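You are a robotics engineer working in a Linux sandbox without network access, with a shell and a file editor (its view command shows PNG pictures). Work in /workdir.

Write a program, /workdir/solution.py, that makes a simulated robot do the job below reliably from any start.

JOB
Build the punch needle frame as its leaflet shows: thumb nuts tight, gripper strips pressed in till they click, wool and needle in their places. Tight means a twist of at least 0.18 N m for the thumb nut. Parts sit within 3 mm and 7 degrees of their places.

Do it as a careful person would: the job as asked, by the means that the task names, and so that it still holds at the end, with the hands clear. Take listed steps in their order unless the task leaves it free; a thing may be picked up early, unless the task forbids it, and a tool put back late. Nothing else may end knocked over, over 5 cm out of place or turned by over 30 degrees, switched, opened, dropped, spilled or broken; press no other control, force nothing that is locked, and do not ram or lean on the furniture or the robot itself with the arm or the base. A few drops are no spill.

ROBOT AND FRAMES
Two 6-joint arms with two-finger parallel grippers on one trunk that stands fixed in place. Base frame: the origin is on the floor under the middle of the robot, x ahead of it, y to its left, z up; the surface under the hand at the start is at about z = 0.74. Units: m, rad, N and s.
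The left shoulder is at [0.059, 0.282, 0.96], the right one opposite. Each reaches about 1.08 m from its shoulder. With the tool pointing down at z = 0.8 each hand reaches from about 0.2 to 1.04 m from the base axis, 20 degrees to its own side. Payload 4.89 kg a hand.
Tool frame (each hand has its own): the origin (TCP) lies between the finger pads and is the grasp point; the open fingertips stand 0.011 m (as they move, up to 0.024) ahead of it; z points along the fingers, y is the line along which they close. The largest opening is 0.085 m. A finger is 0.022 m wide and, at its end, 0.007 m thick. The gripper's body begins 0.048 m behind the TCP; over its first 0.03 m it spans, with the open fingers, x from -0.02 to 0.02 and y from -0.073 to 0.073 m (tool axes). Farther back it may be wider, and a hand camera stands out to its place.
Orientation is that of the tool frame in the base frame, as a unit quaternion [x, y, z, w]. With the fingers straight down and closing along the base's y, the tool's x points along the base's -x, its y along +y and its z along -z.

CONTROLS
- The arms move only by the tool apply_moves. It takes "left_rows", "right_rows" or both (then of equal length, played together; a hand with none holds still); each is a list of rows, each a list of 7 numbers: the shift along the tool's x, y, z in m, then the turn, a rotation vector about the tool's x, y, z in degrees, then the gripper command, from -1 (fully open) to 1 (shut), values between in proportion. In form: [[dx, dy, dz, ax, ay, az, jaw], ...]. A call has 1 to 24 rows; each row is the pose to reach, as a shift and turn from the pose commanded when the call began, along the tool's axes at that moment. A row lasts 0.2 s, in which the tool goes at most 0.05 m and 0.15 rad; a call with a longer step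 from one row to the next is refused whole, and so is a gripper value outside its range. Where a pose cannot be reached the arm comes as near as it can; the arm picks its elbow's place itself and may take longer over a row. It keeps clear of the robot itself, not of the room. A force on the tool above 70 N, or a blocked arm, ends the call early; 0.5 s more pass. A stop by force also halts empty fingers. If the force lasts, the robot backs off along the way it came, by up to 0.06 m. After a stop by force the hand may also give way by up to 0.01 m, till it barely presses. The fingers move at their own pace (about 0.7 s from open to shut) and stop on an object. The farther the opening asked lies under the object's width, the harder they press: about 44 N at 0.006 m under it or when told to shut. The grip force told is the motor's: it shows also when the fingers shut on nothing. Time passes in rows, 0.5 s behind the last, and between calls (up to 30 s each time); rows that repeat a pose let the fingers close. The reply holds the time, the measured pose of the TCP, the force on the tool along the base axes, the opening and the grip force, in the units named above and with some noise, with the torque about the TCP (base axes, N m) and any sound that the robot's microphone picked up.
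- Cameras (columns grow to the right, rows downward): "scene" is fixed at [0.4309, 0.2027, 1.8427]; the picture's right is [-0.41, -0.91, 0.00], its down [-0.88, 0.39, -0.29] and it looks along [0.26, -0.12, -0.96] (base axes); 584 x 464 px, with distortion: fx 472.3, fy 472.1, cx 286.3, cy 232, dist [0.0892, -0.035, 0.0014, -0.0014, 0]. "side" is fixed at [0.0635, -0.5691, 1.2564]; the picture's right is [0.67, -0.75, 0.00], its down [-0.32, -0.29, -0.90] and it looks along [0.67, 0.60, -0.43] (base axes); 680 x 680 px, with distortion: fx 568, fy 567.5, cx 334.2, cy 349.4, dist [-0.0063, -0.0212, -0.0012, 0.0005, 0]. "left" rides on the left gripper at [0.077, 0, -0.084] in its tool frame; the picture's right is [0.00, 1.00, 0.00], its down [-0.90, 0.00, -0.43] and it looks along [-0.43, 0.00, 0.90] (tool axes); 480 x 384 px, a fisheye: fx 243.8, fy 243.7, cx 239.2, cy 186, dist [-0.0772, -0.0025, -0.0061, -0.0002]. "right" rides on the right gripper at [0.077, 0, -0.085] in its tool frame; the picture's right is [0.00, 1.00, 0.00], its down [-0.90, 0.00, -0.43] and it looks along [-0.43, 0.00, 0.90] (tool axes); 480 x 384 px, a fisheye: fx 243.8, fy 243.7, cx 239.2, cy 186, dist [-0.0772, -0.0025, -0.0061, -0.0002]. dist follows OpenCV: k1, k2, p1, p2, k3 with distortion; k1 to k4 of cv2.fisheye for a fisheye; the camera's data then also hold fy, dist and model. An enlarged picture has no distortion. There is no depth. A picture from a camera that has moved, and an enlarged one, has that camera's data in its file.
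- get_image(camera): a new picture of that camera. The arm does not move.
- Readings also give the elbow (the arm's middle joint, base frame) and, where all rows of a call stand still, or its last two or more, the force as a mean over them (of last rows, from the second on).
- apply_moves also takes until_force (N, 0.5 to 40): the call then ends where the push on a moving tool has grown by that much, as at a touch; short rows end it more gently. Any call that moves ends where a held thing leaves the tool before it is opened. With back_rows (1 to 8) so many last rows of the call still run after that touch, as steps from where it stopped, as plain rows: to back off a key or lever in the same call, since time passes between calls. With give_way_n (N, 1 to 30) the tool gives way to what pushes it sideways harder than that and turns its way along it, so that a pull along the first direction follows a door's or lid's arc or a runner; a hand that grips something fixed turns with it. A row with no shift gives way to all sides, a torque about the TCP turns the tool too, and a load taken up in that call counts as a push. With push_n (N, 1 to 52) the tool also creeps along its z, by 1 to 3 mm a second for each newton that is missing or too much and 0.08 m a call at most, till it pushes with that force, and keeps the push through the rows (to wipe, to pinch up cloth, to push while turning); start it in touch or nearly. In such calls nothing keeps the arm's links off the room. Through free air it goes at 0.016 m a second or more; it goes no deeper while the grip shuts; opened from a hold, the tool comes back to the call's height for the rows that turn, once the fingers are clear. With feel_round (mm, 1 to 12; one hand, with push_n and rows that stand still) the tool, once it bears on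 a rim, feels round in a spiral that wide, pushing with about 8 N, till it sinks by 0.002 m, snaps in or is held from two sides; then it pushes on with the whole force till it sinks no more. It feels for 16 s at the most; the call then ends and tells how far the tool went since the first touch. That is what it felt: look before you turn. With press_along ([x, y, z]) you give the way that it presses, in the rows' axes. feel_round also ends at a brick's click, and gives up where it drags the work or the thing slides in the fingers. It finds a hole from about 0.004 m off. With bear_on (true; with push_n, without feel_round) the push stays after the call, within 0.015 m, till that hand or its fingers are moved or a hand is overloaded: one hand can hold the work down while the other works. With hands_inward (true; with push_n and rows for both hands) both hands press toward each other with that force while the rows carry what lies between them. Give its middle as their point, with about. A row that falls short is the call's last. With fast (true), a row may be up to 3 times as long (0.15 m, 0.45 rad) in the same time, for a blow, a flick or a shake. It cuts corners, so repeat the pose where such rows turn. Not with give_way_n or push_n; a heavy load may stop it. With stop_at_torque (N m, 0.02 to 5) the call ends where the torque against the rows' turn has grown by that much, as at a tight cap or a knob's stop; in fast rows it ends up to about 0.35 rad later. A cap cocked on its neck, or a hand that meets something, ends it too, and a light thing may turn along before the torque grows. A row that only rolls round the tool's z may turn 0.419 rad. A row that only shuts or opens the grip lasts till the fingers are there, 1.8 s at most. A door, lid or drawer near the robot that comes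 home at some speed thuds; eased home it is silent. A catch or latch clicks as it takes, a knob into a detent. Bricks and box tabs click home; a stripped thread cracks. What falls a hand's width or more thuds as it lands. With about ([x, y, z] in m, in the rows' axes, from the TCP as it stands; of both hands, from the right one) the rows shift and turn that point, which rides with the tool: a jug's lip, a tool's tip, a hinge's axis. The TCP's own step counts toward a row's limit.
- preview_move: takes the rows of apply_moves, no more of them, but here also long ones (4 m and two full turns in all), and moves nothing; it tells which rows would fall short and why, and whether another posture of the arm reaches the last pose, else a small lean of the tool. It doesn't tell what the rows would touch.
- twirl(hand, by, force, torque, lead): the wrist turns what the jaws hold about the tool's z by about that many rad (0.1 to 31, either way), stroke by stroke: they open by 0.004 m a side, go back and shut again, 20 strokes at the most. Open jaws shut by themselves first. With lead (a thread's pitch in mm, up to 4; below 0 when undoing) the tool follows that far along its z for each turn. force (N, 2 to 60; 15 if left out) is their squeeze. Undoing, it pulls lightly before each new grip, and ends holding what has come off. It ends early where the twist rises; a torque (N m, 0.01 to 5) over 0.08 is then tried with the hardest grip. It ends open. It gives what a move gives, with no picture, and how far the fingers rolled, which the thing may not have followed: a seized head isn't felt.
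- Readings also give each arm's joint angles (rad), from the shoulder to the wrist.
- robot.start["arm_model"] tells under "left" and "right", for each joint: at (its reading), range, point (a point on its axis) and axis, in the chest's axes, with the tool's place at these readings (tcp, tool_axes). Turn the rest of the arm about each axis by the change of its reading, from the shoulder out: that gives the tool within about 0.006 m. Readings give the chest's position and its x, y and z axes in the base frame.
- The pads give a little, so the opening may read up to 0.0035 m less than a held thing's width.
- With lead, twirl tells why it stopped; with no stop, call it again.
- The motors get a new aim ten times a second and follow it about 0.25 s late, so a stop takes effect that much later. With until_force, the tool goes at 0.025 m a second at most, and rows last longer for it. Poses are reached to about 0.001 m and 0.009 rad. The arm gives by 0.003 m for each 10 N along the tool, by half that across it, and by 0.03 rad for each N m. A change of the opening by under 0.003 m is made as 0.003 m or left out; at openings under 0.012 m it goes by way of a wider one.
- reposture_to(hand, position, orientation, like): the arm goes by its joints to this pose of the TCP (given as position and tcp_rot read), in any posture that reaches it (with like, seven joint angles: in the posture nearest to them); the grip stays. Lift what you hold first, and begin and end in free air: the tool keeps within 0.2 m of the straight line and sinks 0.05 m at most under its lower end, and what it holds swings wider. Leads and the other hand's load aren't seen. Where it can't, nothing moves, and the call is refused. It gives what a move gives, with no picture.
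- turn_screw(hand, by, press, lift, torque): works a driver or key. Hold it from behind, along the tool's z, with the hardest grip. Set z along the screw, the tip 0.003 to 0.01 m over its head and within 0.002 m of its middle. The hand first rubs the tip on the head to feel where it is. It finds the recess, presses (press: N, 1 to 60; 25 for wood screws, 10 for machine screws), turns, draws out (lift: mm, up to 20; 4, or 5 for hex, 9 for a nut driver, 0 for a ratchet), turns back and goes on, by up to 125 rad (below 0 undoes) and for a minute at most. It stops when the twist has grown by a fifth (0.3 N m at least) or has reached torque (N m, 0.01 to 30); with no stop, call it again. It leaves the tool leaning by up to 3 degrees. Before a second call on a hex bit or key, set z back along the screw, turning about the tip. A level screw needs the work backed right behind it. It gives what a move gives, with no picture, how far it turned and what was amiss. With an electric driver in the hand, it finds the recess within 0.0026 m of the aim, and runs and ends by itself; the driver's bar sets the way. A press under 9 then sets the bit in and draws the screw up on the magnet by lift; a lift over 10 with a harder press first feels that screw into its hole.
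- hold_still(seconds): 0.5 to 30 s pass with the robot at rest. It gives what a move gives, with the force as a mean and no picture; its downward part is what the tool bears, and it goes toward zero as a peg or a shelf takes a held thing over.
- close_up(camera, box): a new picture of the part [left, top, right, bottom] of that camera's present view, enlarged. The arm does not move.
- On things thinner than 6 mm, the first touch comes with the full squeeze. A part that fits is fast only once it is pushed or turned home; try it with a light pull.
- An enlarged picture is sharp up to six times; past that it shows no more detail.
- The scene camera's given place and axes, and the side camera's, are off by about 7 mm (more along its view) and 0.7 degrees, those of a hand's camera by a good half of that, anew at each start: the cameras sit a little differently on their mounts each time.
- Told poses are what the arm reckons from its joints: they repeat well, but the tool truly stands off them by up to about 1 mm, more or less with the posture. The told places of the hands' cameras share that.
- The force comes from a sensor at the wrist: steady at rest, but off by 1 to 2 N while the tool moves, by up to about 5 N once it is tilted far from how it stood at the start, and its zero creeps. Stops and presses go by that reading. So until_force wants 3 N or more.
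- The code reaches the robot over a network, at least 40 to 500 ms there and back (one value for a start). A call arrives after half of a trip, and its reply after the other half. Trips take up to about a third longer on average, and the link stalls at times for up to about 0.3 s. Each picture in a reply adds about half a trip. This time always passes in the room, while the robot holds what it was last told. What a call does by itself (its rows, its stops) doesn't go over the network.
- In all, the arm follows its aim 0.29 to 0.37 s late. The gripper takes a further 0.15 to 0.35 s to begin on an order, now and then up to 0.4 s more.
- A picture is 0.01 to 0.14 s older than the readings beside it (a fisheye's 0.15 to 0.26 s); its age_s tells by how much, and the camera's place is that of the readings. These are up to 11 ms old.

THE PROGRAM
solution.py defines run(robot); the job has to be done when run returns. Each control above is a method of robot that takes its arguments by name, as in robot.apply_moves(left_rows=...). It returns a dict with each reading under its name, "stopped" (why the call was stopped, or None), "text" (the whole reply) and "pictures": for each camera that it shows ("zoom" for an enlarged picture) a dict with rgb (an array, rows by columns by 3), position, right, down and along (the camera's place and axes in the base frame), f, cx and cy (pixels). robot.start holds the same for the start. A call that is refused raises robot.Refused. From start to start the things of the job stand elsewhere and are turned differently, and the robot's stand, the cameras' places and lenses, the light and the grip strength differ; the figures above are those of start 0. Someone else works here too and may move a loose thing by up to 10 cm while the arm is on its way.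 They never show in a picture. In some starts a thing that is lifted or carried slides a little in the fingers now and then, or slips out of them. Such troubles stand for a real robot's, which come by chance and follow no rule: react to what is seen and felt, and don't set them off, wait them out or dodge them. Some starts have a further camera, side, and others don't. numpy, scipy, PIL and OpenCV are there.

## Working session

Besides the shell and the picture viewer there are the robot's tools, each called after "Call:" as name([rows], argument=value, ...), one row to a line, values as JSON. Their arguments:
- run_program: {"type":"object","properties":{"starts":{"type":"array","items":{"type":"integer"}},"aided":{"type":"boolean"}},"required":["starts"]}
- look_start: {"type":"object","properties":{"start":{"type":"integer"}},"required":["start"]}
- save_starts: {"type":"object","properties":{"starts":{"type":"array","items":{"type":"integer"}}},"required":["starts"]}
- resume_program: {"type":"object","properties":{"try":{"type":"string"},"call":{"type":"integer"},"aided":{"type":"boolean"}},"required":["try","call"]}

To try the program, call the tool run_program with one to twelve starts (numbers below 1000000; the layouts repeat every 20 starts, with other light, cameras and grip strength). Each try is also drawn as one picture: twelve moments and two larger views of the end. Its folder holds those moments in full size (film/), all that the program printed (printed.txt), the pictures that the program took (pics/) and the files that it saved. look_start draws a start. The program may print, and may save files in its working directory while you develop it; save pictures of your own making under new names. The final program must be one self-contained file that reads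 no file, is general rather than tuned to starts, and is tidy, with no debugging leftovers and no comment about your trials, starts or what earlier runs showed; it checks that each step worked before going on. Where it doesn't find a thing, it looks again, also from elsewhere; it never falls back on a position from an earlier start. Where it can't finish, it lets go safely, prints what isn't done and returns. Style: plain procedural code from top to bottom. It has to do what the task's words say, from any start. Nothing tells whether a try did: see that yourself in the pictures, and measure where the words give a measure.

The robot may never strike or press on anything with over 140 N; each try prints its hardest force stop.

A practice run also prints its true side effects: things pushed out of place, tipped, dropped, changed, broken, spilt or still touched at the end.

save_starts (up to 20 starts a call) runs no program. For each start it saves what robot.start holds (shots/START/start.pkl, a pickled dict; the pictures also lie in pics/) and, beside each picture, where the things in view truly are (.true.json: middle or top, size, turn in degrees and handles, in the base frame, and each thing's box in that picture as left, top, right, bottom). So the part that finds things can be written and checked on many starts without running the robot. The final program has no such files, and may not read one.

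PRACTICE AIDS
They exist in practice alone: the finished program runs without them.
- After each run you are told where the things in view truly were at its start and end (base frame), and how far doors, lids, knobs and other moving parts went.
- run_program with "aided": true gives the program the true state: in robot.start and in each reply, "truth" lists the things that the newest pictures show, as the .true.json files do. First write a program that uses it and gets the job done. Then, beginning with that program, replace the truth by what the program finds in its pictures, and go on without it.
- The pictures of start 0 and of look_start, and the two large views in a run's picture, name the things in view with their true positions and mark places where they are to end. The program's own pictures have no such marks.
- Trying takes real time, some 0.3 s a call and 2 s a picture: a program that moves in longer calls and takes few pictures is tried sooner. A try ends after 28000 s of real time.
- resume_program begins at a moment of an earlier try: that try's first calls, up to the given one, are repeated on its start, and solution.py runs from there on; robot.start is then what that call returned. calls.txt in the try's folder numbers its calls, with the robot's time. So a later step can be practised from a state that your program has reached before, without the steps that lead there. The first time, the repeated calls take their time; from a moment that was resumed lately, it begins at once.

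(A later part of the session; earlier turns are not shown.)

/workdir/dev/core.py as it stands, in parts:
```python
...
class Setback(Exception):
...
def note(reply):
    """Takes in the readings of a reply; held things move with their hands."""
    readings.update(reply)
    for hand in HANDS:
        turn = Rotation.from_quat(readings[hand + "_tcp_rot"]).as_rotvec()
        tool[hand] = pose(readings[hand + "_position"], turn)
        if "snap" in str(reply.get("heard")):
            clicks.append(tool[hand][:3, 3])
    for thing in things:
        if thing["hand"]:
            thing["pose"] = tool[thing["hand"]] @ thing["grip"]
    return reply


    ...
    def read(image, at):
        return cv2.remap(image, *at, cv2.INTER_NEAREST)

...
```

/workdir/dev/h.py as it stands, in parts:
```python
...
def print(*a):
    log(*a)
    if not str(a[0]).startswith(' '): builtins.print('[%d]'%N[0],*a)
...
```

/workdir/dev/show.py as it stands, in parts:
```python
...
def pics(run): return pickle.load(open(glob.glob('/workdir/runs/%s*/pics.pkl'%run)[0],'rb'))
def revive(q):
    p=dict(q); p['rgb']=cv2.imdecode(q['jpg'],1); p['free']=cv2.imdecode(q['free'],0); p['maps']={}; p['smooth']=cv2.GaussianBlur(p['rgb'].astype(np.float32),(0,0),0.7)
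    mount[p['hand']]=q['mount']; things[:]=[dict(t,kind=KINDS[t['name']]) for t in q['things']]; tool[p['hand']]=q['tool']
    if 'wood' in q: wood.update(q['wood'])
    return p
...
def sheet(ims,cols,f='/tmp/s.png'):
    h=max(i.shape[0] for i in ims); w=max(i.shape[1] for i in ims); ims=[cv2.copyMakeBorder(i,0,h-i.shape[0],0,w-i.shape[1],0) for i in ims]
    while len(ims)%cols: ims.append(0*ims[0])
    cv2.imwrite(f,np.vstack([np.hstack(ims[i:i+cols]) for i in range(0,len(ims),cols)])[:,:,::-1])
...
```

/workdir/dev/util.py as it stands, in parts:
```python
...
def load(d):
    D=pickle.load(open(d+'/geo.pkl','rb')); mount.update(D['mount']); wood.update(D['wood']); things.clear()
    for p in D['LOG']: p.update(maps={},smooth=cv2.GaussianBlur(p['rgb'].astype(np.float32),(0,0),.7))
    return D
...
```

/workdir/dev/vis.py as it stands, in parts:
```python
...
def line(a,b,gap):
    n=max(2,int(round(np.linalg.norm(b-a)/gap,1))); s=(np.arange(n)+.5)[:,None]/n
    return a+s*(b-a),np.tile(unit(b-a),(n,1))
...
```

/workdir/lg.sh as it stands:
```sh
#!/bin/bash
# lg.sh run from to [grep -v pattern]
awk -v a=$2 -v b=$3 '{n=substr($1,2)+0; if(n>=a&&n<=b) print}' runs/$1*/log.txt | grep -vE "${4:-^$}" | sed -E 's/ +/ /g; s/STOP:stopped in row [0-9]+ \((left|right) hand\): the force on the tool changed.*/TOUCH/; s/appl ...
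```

```bash
cd /workdir && python3 dev/show.py 025_start87 504 509 522 -a && cp /tmp/s.png /tmp/a.png && python3 dev/show.py 025_start94 403 411 428 -a && python3 - <<'E'
import cv2,numpy as np
a,b=cv2.imread('/tmp/a.png'),cv2.imread('/tmp/s.png'); cv2.imwrite('/tmp/s.png',np.vstack([a,b]))
E
W=150 ./lg.sh 025_start94 463 530 'trim|\. |check_grip|relocate' | head -20;  W=150 ./lg.sh 025_start87 565 700 'trim|\. |check_grip|relocate|examine' | head -32
```

```text
[463] ! the short rail does not go in
[463] Setback: the short rail does not go in.
[467] fit check_base base 0.81 d [ 0.5 -0.3 -0.2] [0 0 3] at [856.1 160.1 763.8] 
[481] lower short rail short -0.5
[483] == 7 short rail
[487] fit examine short rail 0.96 d [ 0.4 -0.1 -0.8] [0 0 4] at [748.1 472.2 745.2] 
[495] closed w 30.0 g 44 [-0.4, 0.4, 0.7]
[501] fit check_base base 0.94 d [-0.8 0.2 0.4] [ 0 0 -3] at [855.3 160.4 764.4] 
[506] lower short rail short 10.5
[509] lower short rail short 3.3
[513] lower short rail short 3.6
[519] fit confirm short rail 0.91 d [ 0.5 -0.2 0.3] [ 0 0 -6] at [854.5 76.3 839.8] 
[519] confirm False 0.91 0.5 0.3 0.4
[519] CHECKPOINT 8 1360s
[519] == 8 short rail
[565] ! the long rail does not go in
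[565] Setback: the long rail does not go in.
[569] fit check_base base 0.88 d [2.1 0.6 0.3] [0 0 9] at [630.4 114.1 764.3] 
[577] ! the long rail cannot be put there as it is held
[582] fit check_base base 0.77 d [-1.3 -0.5 0.3] [ 0 0 -8] at [629.1 113.6 764.3] 
[587] lower long rail short 1.2
[589] == 5 long rail
[603] closed w 30.0 g 32 [0.7, -0.4, 0.5]
[605] INJECT long rail travel 3
[606] ! the long rail has slipped out
[606] Setback: the long rail has slipped out.
[609] fit check_base base 0.88 d [1.6 0.6 0.5] [0 0 8] at [630.7 114.2 764.5] 
[617] == 5 long rail
[627] fit take_hold long rail 0.97 d [-0.8 -0.4 -0.1] [ 0 0 -2] at [629.3 113.5 763.9] 
[631] closed w 30.0 g 32 [1.2, 0.3, 0.4]
[631] INJECT long rail lift
[632] ! the long rail has slipped out
[632] Setback: the long rail has slipped out.
[644] == 5 long rail
[657] closed w 30.0 g 32 [0.2, 0.2, 1.5]
[662] fit check_base base 0.66 d [-3.1 0.1 0.6] [ 0 0 -3] at [627.5 113.9 764.6] 
[667] lower long rail short 0.1
[673] confirm True 0.78 1.0 0.1 0.2
[673] CHECKPOINT 6 1755s
[673] == 6 long rail
[681] fit take_hold long rail 0.98 d [ 0.1 -0.1 -0.2] [0 0 1] at [592.6 565.1 745.8] 
[686] closed w 30.0 g 32 [1.3, 0.0, 0.6]
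[692] fit check_base base 0.82 d [0.6 0.4 0.2] [0 0 1] at [630.2 114.1 764.2] 
[697] lower long rail short 0.2
```

View /tmp/s.png

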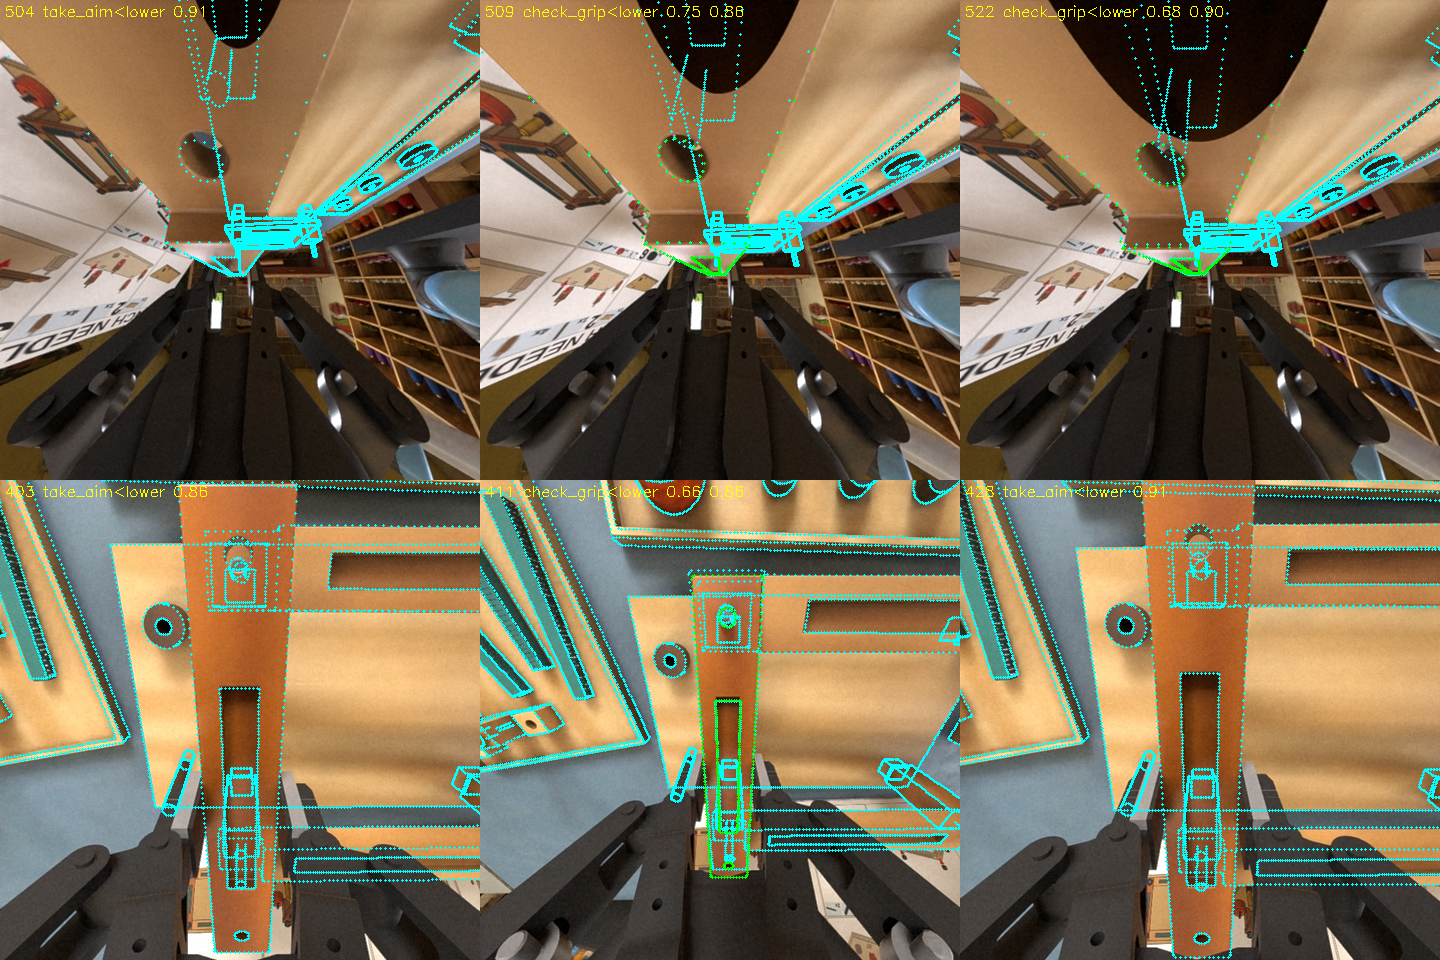

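```bash
cd /workdir && ls runs/025_start97 | grep -v ck | tr '\n' ' '; echo; grep -l "dropped" runs/*/*.txt | head; for k in "spindle" "leg" "long rail" "short rail" "long strip" "short strip" wool needle; do echo -n "$k: "; for r in runs/025_* ; do awk -v k="$k" '/== [0-9]+ /{if(s!="")printf "%s ",s; s=""} $0~"lower "k" short"{s=s ($NF<2.6?"o":"x")} END{if(s!="")printf "%s ",s}' $r/log.txt; done; echo; done; W=170 ./lg.sh 025_start97 0 9999 | grep -E "INJECT|Setback|== |!" | head -50 | tr '\n' ';'
```

```text
calls.txt film film.png log.txt pics pics.pkl printed.txt solution.py 
spindle: o xx xo o o o o o o o o 
leg: o o o o xo o o xo o o o o o o o o xo o oo o xo xo o o o o o o o o o o o o o o xo xxxxxo o xo o xo o o o o o xxxxo o o 
long rail: o xo o o o o xxxxxxxxxxo o o o o o o o o o o o o o xx o 
short rail: xo xo xxx o xo xo xxo xo xxo xxxxxxxxxxo xxx xxxxxo xx xo xo xxo xo xxo 
long strip: o o xo o o xo x o 
short strip: o xo xo xo o o xo o xo 
wool: o o o o o xxx xo xxx o o o o o xo o xo 
needle: o xxxo o o o 
[30] == 0 spindle;[46] INJECT spindle travel 1;[47] ! the spindle has slipped out;[47] Setback: the spindle has slipped out.;[58] == 0 spindle;[95] ! the spindle does not show in the hand;[95] Setback: the spindle does not show in the hand.;[107] ! the spindle cannot be put there as it is held;[107] ! the spindle cannot be put there as it is held;[107] ! the spindle cannot be put there as it is held;[107] ! the spindle cannot be put there as it is held;[107] ! the spindle cannot be put there as it is held;[107] ! the spindle cannot be put there as it is held;[107] ! the spindle cannot be put there as it is held;[107] ! the spindle cannot be put there as it is held;[107] ! the spindle cannot be put there as it is held;[112] == 0 spindle;[143] == 1 leg;[159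] INJECT leg travel 10;[160] ! the leg has slipped out;[160] Setback: the leg has slipped out.;[170] == 1 leg;[200] ! the leg has slipped out;[200] Setback: the leg has slipped out.;[210] == 1 leg;[220] ! the right hand did not get through: it fell short;[220] Setback: the right hand did not get through: it fell short.;[233] == 1 leg;[249] INJECT leg travel 11;[250] ! the leg has slipped out;[250] Setback: the leg has slipped out.;[262] == 1 leg;[299] == 2 leg;[330] == 3 leg;[361] == 4 leg;[392] == 5 long rail;[404] INJECT long rail lift;[405] ! the long rail has slipped out;[405] Setback: the long rail has slipped out.;[416] == 5 long rail;[443] == 6 long rail;[457] INJECT long rail travel 15;[458] ! the long rail has slipped out;[458] Setback: the long rail has slipped out.;[468] == 6 long rail;[494] ! the hands met too early;[495] Setback: the hands met too early.;[515] == 6 long rail;[544] ! the hands met too early;[545] Setback: the hands met too early.;
```

```bash
cd /workdir && for k in "short rail" "leg" "wool"; do echo "$k: "; for r in runs/021_* runs/025_* ; do awk -v k="$k" '/== [0-9]+ /{if(s!="")printf "%s| ",s; s=""; on=($0~k)} on&&/lower .* short|felt round/{s=s $NF " "} on&&/  confirm /{s=s "c(" $(NF-2) "," $(NF-1) ") "} END{if(s!="")printf "%s| ",s}' $r/log.txt; done | sed -E 's/c\([^)]*\)//g' | cut -c1-1500; echo; done;  for r in runs/025_* ; do awk '/== [0-9]+ /{on=($0~"short rail")} on&&/  confirm /{printf "%s,%s,%s,%s | ",$3,$4,$5,$6}' $r/log.txt; done
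```

```text
short rail: 
-0.0  | 0.3  | 6.8 1.1  | 9.3 -0.8  | -0.3  | 18.7 6.0  | 7.1 1.6  | 11.3 24.7 3.8 -2.7  | 5.2 0.3  | 8.5 -0.7  | 0.4  | 25.1 20.5 19.0 7.4  | -0.2  | 17.1 11.1  | 10.8 1.0  | -0.3  | 16.2 7.1  | 7.5 0.4  |  |  | 23.3 23.6 22.9 23.1 18.0 10.5  | 24.1 13.5 23.6 11.9  |  | 8.8 0.4  | 5.2 0.7  | 6.3 4.0 4.0  | 1.1  | 13.3 0.5  | 14.2 1.4  | 21.0 10.7 0.3  | 11.5 -0.1  | 10.2 6.9 -0.3  | 20.1 21.8 24.2 23.2 23.0 22.8 23.0 22.7 23.1 22.9 -0.5 | 10.5 3.3 3.6  | 23.2 22.5 23.0 22.9 11.2 0.4  | 9.9 10.0  | 22.2 -0.1  | 9.4 1.7  | 19.0 8.6 0.2  | 9.2 0.5  | 21.5 10.3 1.2  | 

leg: 
0.3 | 15.7 -2.1  | 0.6  | 0.1  | 0.4  | 0.3  | -0.4  | 0.4  | -1.2  | 0.4  | -0.7  | -0.5  | -0.1  | -0.4  | -0.1  | 0.4  | 17.3 0.0  | 0.4  | 15.7 -1.9  | -0.2  | 14.5 -2.2  | -0.3 | 0.1  | 0.5  | -0.3  | -0.6  | 1.2 | 0.4  | 0.2  | -0.0  | -0.4  | 16.0 -1.6  | -0.4  | -0.4  | 0.5  | 2.5 | 0.6  | 0.4  | 0.6  | 0.6  | -0.8 | -0.8  | 1.2  | 3.4 1.2  | 0.8  | 16.6 18.7 0.1  | -0.8  | -0.2  | 1.0  | -0.1  | 0.6  | -0.2  | 18.5 0.7  | -0.3  | 0.5  | 17.5 1.0  | 1.1  | 1.3  | -0.0  | -0.0  | 0.8  | 1.9  | 1.9  | 1.9 | 17.8 1.2  | -0.2  | 2.5 1.5  | -1.5  | 15.7 -1.2  | 16.7 0.0  | 0.5  | 0.1  | -2.0 | 0.5  | 0.1 | -0.5  | 0.9  | -1.4  | 2.2  | -0.4  | 1.1  | -0.2  | -0.7  | 0.7  | 15.8 -0.8  | 11.9 17.4 17.7 17.6 16.3 -1.9  | -0.3  | 18.7 1.0  | -0.3  | 16.3 -1.4  | -0.3  | -0.2  | -0.5  | 0.9  | 0.6  | 17.4 16.6 16.4 15.2 -2.5 | -0.1  | -0.2  | 

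wool: 
0.3  | 0.0  | -0.7  | 0.3  | -0.1  | 0.3  | 1.1  | -0.0  | 1.7  | 0.2 | 0.5 | 0.9 | 9.1 5.6 4.3 | 5.9 0.9 | 12.3 8.2 17.7  | 0.6 | 0.3 | 0.2 | 0.1 | -0.0 | 13.2 1.2 | 0.4 | 11.0 0.7 | 

True,0.91,0.1,0.2 | True,0.91,1.8,0.2 | False,0.94,1.0,0.1 | True,0.92,0.8,0.1 | True,0.86,0.6,0.1 | True,0.89,2.2,0.8 | True,0.92,0.7,0.3 | True,0.81,1.1,0.2 | True,0.93,1.4,0.6 | False,0.91,0.5,0.3 | True,0.93,1.3,0.2 | False,0.92,1.1,0.2 | True,0.85,2.9,0.1 | True,0.87,0.8,0.0 | True,0.91,1.4,0.1 | True,0.76,1.6,0.6 | True,0.84,1.7,0.5 | 
```

```bash
cd /workdir && cat > dev/t31.py <<'E'
import sys,re; sys.path.insert(0,'/workdir/dev')
from show import *
# first hunt picture after the last slip of the part that was left
CASES=[]
for s in (82,83,87,91,92,94,95,98,99):
    run='025_start%d'%s; L=open(glob.glob('/workdir/runs/%s/log.txt'%run)[0]).read()
    left=re.search(r"LEFT \['([a-z ]+)'",L)
    slips=[int(m.group(1)) for m in re.finditer(r'\[(\d+)\] Setback: the %s has slipped'%(left.group(1) if left else 'x'),L)]
    CASES.append((run,left and left.group(1),slips))
if __name__=='__main__':
  for run,name,slips in CASES:
    P=pics(run); L=open(glob.glob('/workdir/runs/%s/log.txt'%run)[0]).read()
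    print(run,name,slips,[ (int(m.group(1)),m.group(2)[:14]) for m in re.finditer(r'\[(\d+)\] Setback: (.*)',L) if int(m.group(1))>=slips[0]][-9:])
    print('   ',[q['n'] for q in P if 'hunt' in q['by'] and q['n']>slips[0]][:30])
E
python3 dev/t31.py
```

```text
025_start82 nut [436] [(528, 'there is no wa'), (597, 'there is no wa'), (612, 'there is no wa'), (796, 'no nut was fou'), (929, 'no nut was fou'), (973, 'there is no wa'), (987, 'there is no wa'), (1001, 'there is no wa'), (1015, 'there is no wa')]
    [448, 454, 461, 467, 473, 481, 637, 645, 652, 659, 661, 672, 679, 681, 688, 695, 697, 704, 706, 713, 715, 722, 728, 730, 732, 738, 741, 749, 756, 764]
025_start83 short rail [362] [(362, 'the short rail'), (509, 'no short rail '), (595, 'no short rail '), (685, 'no short rail '), (771, 'no short rail '), (849, 'no short rail '), (935, 'no short rail '), (963, 'there is no wa'), (977, 'there is no wa')]
    [374, 380, 386, 388, 394, 400, 439, 445, 447, 453, 455, 457, 460, 463, 466, 468, 470, 473, 479, 481, 487, 489, 491, 494, 497, 500, 502, 504, 521, 527]
025_start87 nut [852, 1319] [(938, 'the fingers mi'), (1121, 'no nut was fou'), (1261, 'no nut was fou'), (1319, 'the nut has sl'), (1505, 'no nut was fou'), (1651, 'no nut was fou'), (1807, 'no nut was fou'), (1958, 'no nut was fou'), (2114, 'no nut was fou')]
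    [866, 869, 879, 886, 889, 892, 951, 983, 990, 998, 1001, 1007, 1014, 1016, 1023, 1025, 1032, 1038, 1045, 1052, 1060, 1063, 1069, 1076, 1084, 1091, 1099, 1106, 1112, 1135]
025_start91 short rail [377] [(377, 'the short rail'), (531, 'there is no wa'), (547, 'there is no wa'), (563, 'there is no wa'), (579, 'there is no wa'), (595, 'there is no wa'), (611, 'there is no wa'), (627, 'there is no wa'), (643, 'there is no wa')]
    [389, 395, 401, 403, 405, 407, 441, 447, 449, 451, 453, 455, 462, 469, 472, 478, 484, 491, 493, 495, 501, 503, 505, 513, 516, 523]
025_start92 short rail [413] [(413, 'the short rail'), (573, 'no short rail '), (668, 'no short rail '), (758, 'no short rail '), (853, 'no short rail '), (947, 'no short rail '), (1041, 'no short rail '), (1140, 'no short rail '), (1234, 'no short rail ')]
    [425, 431, 437, 439, 441, 449, 486, 492, 494, 500, 502, 504, 511, 514, 517, 519, 521, 524, 526, 528, 534, 536, 538, 546, 549, 556, 558, 564, 585, 587]
025_start94 needle [1134, 1226, 1780] [(1134, 'the needle has'), (1185, 'the needle doe'), (1226, 'the needle has'), (1555, 'no needle was '), (1675, 'no needle was '), (1780, 'the needle has')]
    [1148, 1211, 1241, 1247, 1253, 1255, 1261, 1267, 1311, 1318, 1325, 1332, 1335, 1338, 1341, 1344, 1347, 1354, 1356, 1359, 1366, 1373, 1380, 1383, 1409, 1415, 1421, 1427, 1433, 1439]
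025_start95 spindle [87] [(87, 'the spindle ha'), (164, 'there is no wa'), (219, 'the leg has sl'), (246, 'the leg has sl'), (354, 'there is no wa'), (371, 'there is no wa'), (388, 'there is no wa'), (405, 'there is no wa'), (422, 'there is no wa')]
    [105, 112, 115, 121, 129, 136, 142, 148, 157, 160, 261]
025_start98 nut [478, 504, 623] [(504, 'the nut has sl'), (623, 'the nut has sl'), (799, 'no nut was fou'), (933, 'no nut was fou'), (1017, 'there is no wa'), (1034, 'there is no wa'), (1050, 'there is no wa'), (1067, 'there is no wa'), (1084, 'there is no wa')]
    [516, 640, 643, 653, 656, 663, 672, 675, 682, 692, 695, 701, 704, 706, 709, 715, 718, 728, 735, 744, 750, 757, 759, 766, 768, 775, 777, 784, 790, 813]
025_start99 leg [70, 157, 245, 303] [(367, 'there is no wa'), (382, 'there is no wa'), (397, 'there is no wa'), (412, 'there is no wa'), (427, 'there is no wa'), (442, 'there is no wa'), (457, 'there is no wa'), (472, 'there is no wa'), (487, 'there is no wa')]
    [84, 90, 170, 258, 317]
```

```bash
cd /workdir && cat > dev/t32.py <<'E'
import sys,re; sys.path.insert(0,'/workdir/dev')
from show import *
ims=[]
for s,n in ((82,448),(83,374),(87,1333),(91,389),(92,425),(94,1241),(95,105),(98,640),(99,317)):
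    P=pics('025_start%d'%s); q=min([q for q in P if 'hunt' in q['by'] and 'look' in q['by']],key=lambda q:abs(q['n']-n)); p=revive(q); im=p['rgb'].copy()
    cv2.putText(im,'%d:%d'%(s,q['n']),(4,16),0,0.6,(255,255,0),2); ims.append(im)
sheet(ims,3)
E
python3 dev/t32.py
```

```text
(no output)
```

View /tmp/s.png

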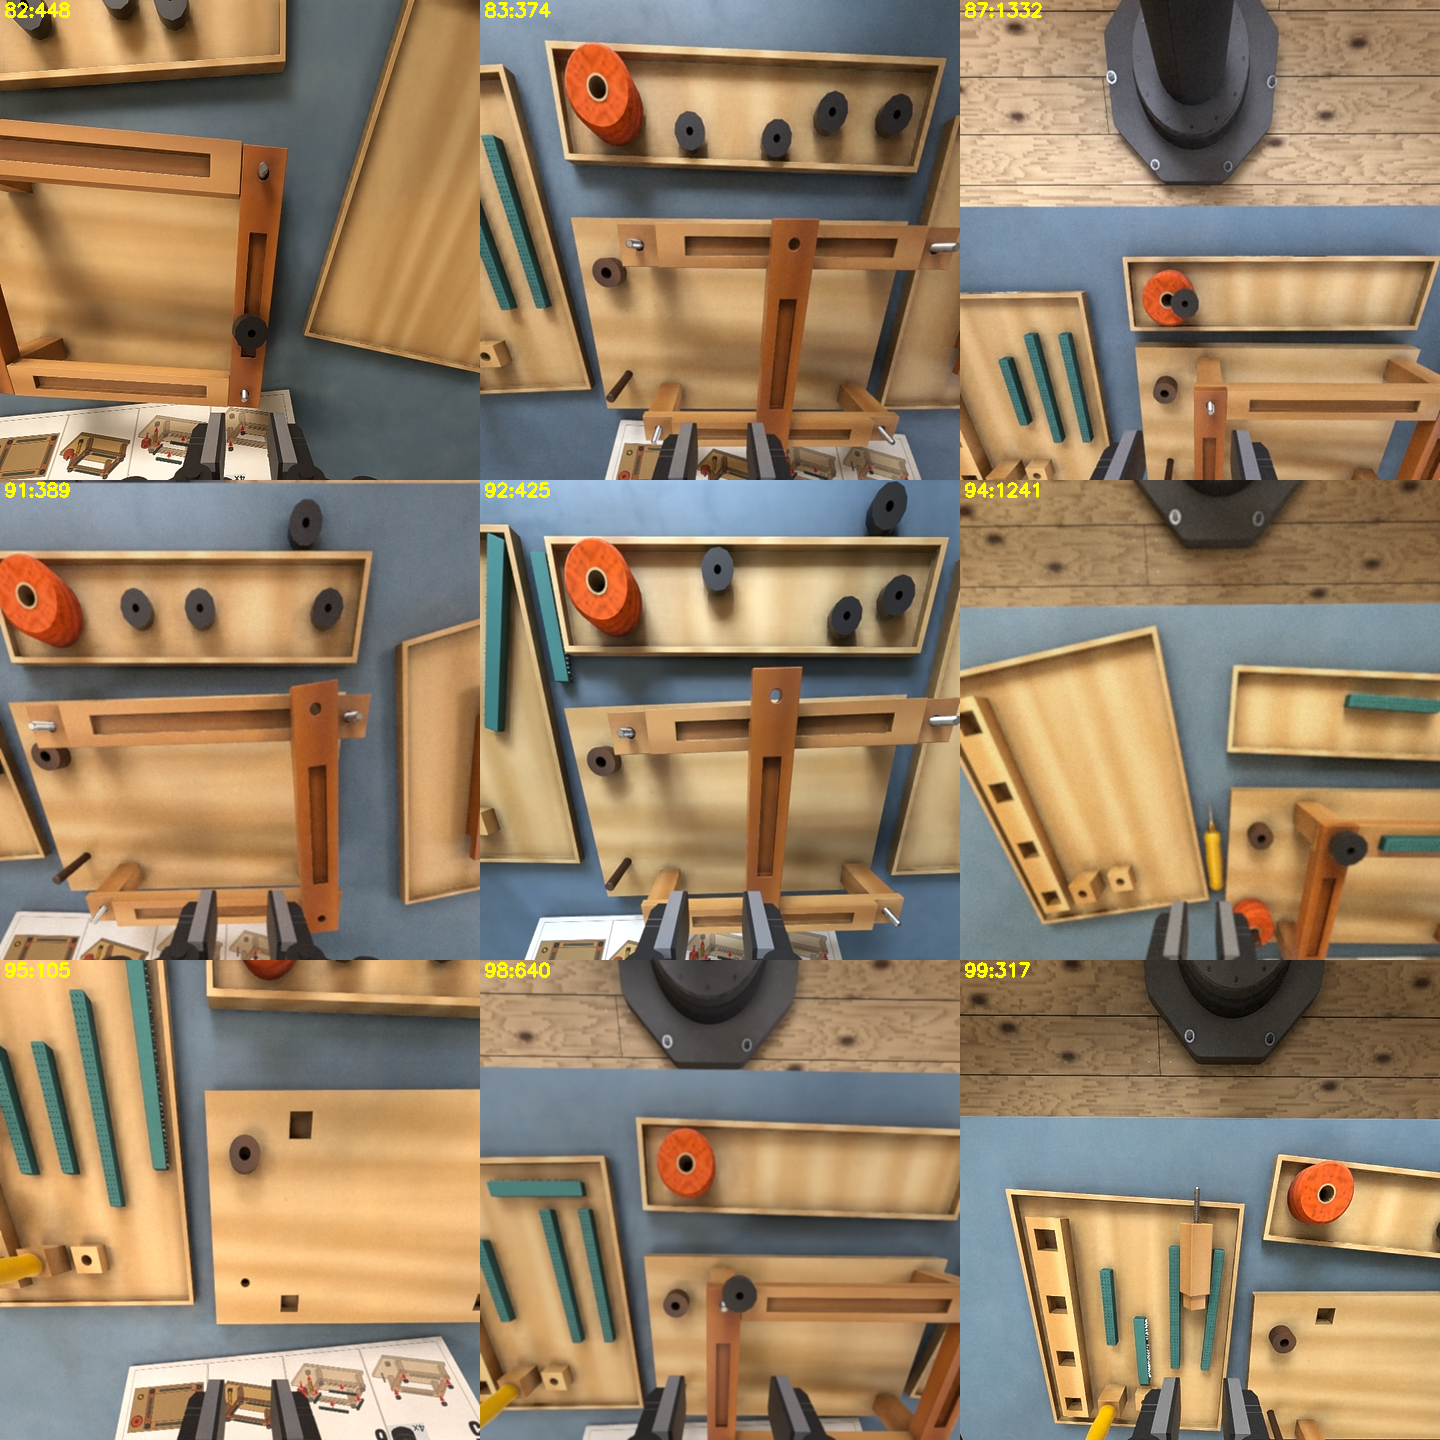

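```bash
cd /workdir && grep -c "cannot be put" runs/025_*/log.txt | tr '\n' ' '; echo; W=150 ./lg.sh 025_start97 107 112 | uniq; W=150 ./lg.sh 025_start97 210 233 'relocate'; W=150 ./lg.sh 025_start97 495 515 'relocate'|uniq;  W=150 ./lg.sh 025_start97 545 566 'relocate'|uniq; grep -n -i "thud\|heard" runs/025_start97/log.txt | sed -E 's/\] .*(heard)/] \1/' | cut -c1-60 | tr '\n' ' '
```

```text
runs/025_start81/log.txt:11 runs/025_start82/log.txt:0 runs/025_start83/log.txt:0 runs/025_start87/log.txt:1 runs/025_start91/log.txt:0 runs/025_start92/log.txt:0 runs/025_start94/log.txt:3 runs/025_start95/log.txt:0 runs/025_start96/log.txt:0 runs/025_start97/log.txt:21 runs/025_start98/log.txt:0 runs/025_start99/log.txt:0 
[107] fit relocate wide tray 0.99 d [ 0. -0. 0.2] [0 0 0] at [571.5 525.4 740.7] 
[107] ! the spindle cannot be put there as it is held
[110] . left {'until_force': 5.0} p [640.6 101.3 821.9] F [-0.2, 0.1, 1.7] M [-0.03, 0.01, 0.01] w 9.5 g 27 TOUCH
[112] == 0 spindle
[210] == 1 leg
[216] fit examine leg 0.79 d [ 0.1 -0.3 -0.8] [0 0 4] at [562.4 158.3 785.5] 
[216] plan leg right cost 1.96 lean 43 open 38 grasp [18.8 0. 90.8] 4s
[220] ! the right hand did not get through: it fell short
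[220] Setback: the right hand did not get through: it fell short.
[221] . right {'until_force': 8} p [392.9 184.8 910.2] F [0.3, 0.2, 0.1] M [-0.02, 0.07, -0.03] w 38.0 g 0 
[225] fit check_base base 0.99 d [ 0.3 -0.1 0.6] [0 0 1] at [638.6 156.5 764.6] 
[233] == 1 leg
[495] Setback: the hands met too early.
[499] fit check_base base 0.90 d [-0.7 0.8 -0.3] [0 0 1] at [637.4 157.5 763.7] 
[511] trim [ 0.7 -0.4 0.5] [ 0.3 -4.8 -3.1] -> [-0.4 0.6 0.1] [ 0.3 -4.8 -3.1]
[512] . left {'until_force': 5.0} p [542. 414. 792.3] F [-0.8, -0.2, -4.2] M [-0.64, -0.46, 0.24] w 30.0 g 30 TOUCH
[513] fit check_grip long rail 0.33 d [-0.1 -0.1 0. ] [0 0 0] at [564.4 377.3 789.5] 
[513] fit check_grip long rail 0.93 d [-9.1 -0.4 8.7] [ 0 -90 -1] at [566. 375.6 777. ] 
[513] lower long rail short 1.0
[515] == 6 long rail
[545] Setback: the hands met too early.
[546] . left {'until_force': 8} p [481.3 65.7 910. ] F [-1.8, 0.1, -5.5] M [-0.48, -0.21, 0.18] w 30.4 g 30 
[550] fit check_base base 0.89 d [ 0. -0.2 -0.1] [0 0 0] at [637.4 157.2 763.9] 
[557] ! the long rail cannot be put there as it is held
[559] . left {'until_force': 5.0} p [591.6 590.9 781.6] F [-0.2, -0.9, 0.4] M [0.15, -0.12, 0.02] w 30.0 g 31 TOUCH
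[561] == 6 long rail
94:[160] heard: thud 296:[458] heard: thud 441:[682] heard: thud 458:[707] heard: thud 493:[758] heard: thud 848:[1225] heard: thud 893:[1294] heard: snap / stopped in row 5 (left hand): it sa 917:[1330] heard: snap 945:[1377] heard: snap 975:[1415] heard: snap 
```

```bash
cd /workdir && python3 dev/show.py 025_start99 84 90 170 258 365 380 -a >/dev/null; W=150 ./lg.sh 025_start99 0 400 'relocate|trim|\. |check_|closed' | grep -E "==|plan|!|examine" | tail -32
```

```text
[157] ! the leg has slipped out
[168] == 1 leg
[174] fit examine leg 0.72 d [-0.1 0.1 -0.4] [0 0 9] at [944.5 159.2 752.5] 
[174] ! there is no way to take the leg
[184] == 1 leg
[188] ! there is no way to take the leg
[198] == 1 leg
[203] fit examine leg 0.70 d [ 1.8 0.8 -0.6] [ 0 0 11] at [ 779.7 -244.8 749.4] 
[228] == 2 leg
[245] ! the leg has slipped out
[255] == 2 leg
[262] fit examine leg 0.79 d [ 0.6 0.4 -0.2] [0 0 2] at [ 710.9 -164.6 745.6] 
[288] == 3 leg
[293] fit examine leg 0.65 d [1.6 0.4 0.1] [1 0 5] at [ 635.7 -237.6 750.1] 
[303] ! the leg has slipped out
[314] == 3 leg
[321] fit examine leg 0.67 d [0.7 0.3 0.1] [ 0 0 -1] at [709.6 -79.2 766.5] 
[321] fit examine leg 0.86 d [ 0.8 -0.2 -1.2] [-46 36 1] at [710.4 -79.3 763.1] 
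[321] ! there is no way to take the leg
[332] == 3 leg
[337] fit examine leg 0.83 d [-0.3 -0.1 0.3] [0 0 0] at [710.1 -79.4 763.5] 
[337] ! there is no way to take the leg
[348] == 3 leg
[352] ! there is no way to take the leg
[362] == 3 leg
[367] ! there is no way to take the leg
[378] == 3 leg
[382] fit examine leg 0.77 d [0.1 0.1 0.1] [ 1 -15 0] at [944.6 158.8 752.2] 
[382] ! there is no way to take the leg
[392] == 3 leg
[397] fit examine leg 0.88 d [ 0.4 0.4 -0.3] [0 0 1] at [710.7 -79.2 762.7] 
[397] ! there is no way to take the leg
```

```bash
cd /workdir && grep -c thud runs/025_*/log.txt | tr '\n' ' '; W=150 ./lg.sh 025_start99 140 160 'trim' | tail -8; python3 dev/show.py 025_start99 170 172 174 321 -a
```

```text
runs/025_start81/log.txt:2 runs/025_start82/log.txt:0 runs/025_start83/log.txt:3 runs/025_start87/log.txt:3 runs/025_start91/log.txt:2 runs/025_start92/log.txt:0 runs/025_start94/log.txt:2 runs/025_start95/log.txt:2 runs/025_start96/log.txt:4 runs/025_start97/log.txt:6 runs/025_start98/log.txt:3 runs/025_start99/log.txt:0 [154] closed w 26.1 g 21 [-0.3, 0.3, 3.4]
[155] . left {'until_force': 8} p [720.6 78.7 885.1] F [0.4, -0.1, -0.4] M [0.04, 0.05, -0.01] w 26.1 g 21 
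[156] fit check_grip leg 0.87 d [ 0.7 0.3 -0. ] [0 1 0] at [720. 78.8 795.4] 
[156] INJECT leg travel 9
[157] ! the leg has slipped out
[157] Setback: the leg has slipped out.
[158] . left {'until_force': 8} p [865.6 276.1 909.9] F [0.0, 0.1, -0.3] M [0.0, 0.0, -0.02] w 19.2 g 0 
[160] fit check_base base 1.00 d [-2. 0.4 0.3] [0 0 0] at [802.7 162.8 764.3] 
```

View /tmp/s.png

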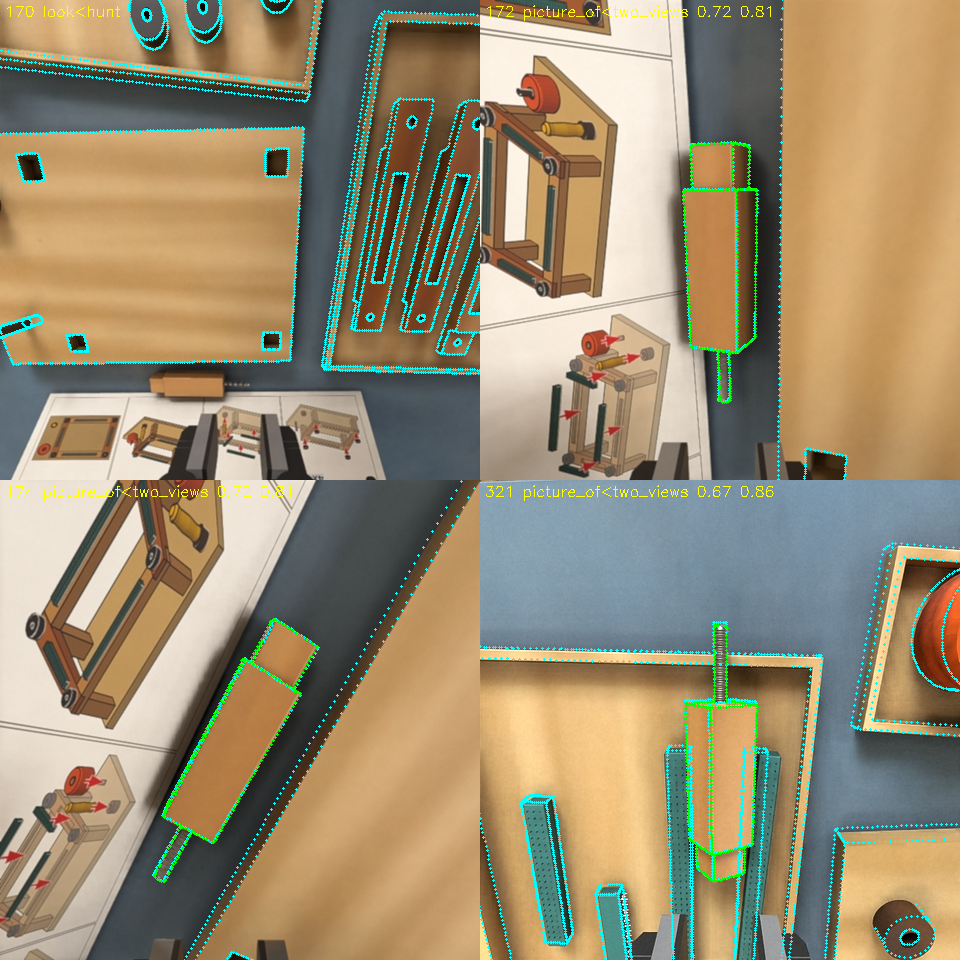

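```bash
cd /workdir && ls shots | tr '\n' ' '; ls shots/3/pics 2>/dev/null; python3 - <<'E'
import json,glob,numpy as np
for s in range(20):
    fs=glob.glob('shots/%d/pics/*scene*.true.json'%s)
    if not fs: continue
    J=json.load(open(fs[0])); T=J if isinstance(J,list) else J.get('things',J)
    if s==0: print([t.get('name') for t in T]); print([t for t in T if 'leaf' in str(t.get('name')) or 'base' in str(t.get('name'))])
E
```

```text
0 1 10 11 12 13 14 15 16 17 18 19 2 3 4 5 6 7 8 9 000_left.json
000_left.png
000_left.true.json
000_right.json
000_right.png
000_right.true.json
000_scene.json
000_scene.png
000_scene.true.json
000_side.json
000_side.png
000_side.true.json
['frame base', 'frame leg', 'frame leg', 'frame leg', 'frame leg', 'long rail', 'long rail', 'short rail', 'short rail', 'wool spindle', 'rug wool cake', 'rug needle', 'thumb nut', 'thumb nut', 'thumb nut', 'thumb nut']
[{'name': 'frame base', 'centre': [0.799, 0.06, 0.763], 'size': [0.34, 0.22, 0.046], 'yaw': -88.0, 'tilt': 0, 'foot_top_z': [0.74, 0.786], 'box': [198, 139, 364, 277]}]
```

```bash
cd /workdir && cat > dev/t33.py <<'E'
import json,glob,numpy as np,cv2,sys
sys.path.insert(0,'/workdir/dev')
from show import sheet
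ims=[]
for s in range(20):
    T=json.load(open('shots/%d/000_scene.true.json'%s)); T=T if isinstance(T,list) else T.get('things',T)
    b=[t for t in T if t['name']=='frame base'][0]; C=json.load(open('shots/%d/000_scene.json'%s)); im=cv2.imread('shots/%d/000_scene.png'%s)[:,:,::-1]
    a=np.radians(b['yaw']); R=np.array([[np.cos(a),-np.sin(a)],[np.sin(a),np.cos(a)]])
    if R[0,1]<0: R=-R
    u,v=np.meshgrid(np.arange(-360,360,2)/1000,np.arange(300,40,-1.5)/1000)
    xy=np.stack([u,v],-1)@R.T+b['centre'][:2]; P=np.concatenate([xy,0*xy[...,:1]+0.74],-1)-C['position']
    L=P@np.array([C['right'],C['down'],C['along']]).T
    px,_=cv2.projectPoints(L.reshape(-1,3),np.zeros(3),np.zeros(3),np.array([[C['f'],0,C['cx']],[0,C['fy'],C['cy']],[0,0,1]]),np.array(C['dist']))
    o=cv2.remap(np.ascontiguousarray(im),px.reshape(*u.shape,2).astype(np.float32),None,cv2.INTER_LINEAR)
    for y in (110,130,160): cv2.line(o,(0,int((300-y)/1.5)),(30,int((300-y)/1.5)),(255,0,0),1); cv2.line(o,(175,int((300-y)/1.5)),(185,int((300-y)/1.5)),(255,0,0),1)
    cv2.putText(o,'%d yaw %d x %.2f'%(s,b['yaw'],b['centre'][0]),(4,14),0,0.5,(255,0,255),1); ims.append(o)
sheet(ims,4)
E
python3 dev/t33.py
```

```text
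Traceback (most recent call last):
  File "/workdir/dev/t33.py", line 6, in <module>
    T=json.load(open('shots/%d/000_scene.true.json'%s)); T=T if isinstance(T,list) else T.get('things',T)
                ~~~~^^^^^^^^^^^^^^^^^^^^^^^^^^^^^^^^^^
FileNotFoundError: [Errno 2] No such file or directory: 'shots/0/000_scene.true.json'
```

View /tmp/s.png

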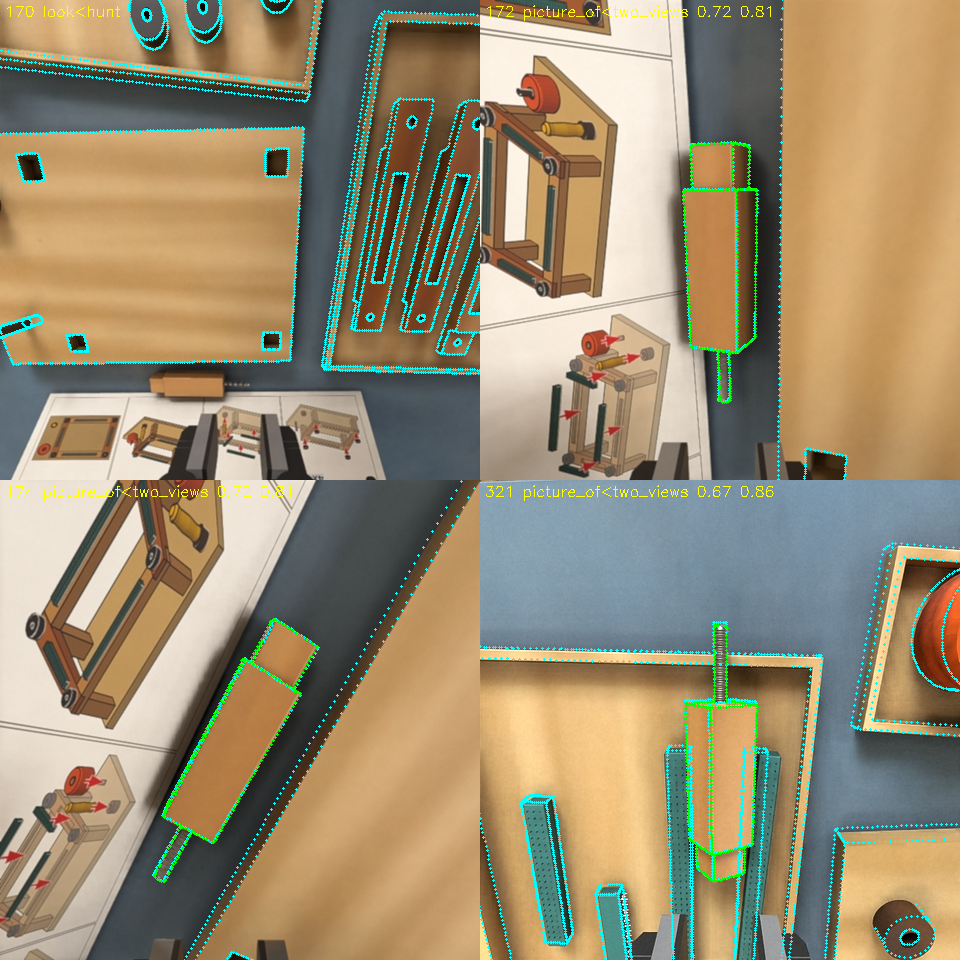

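```bash
cd /workdir && sed -i 's#shots/%d/000#shots/%d/pics/000#g' dev/t33.py && python3 dev/t33.py && echo ok
```

```text
ok
```

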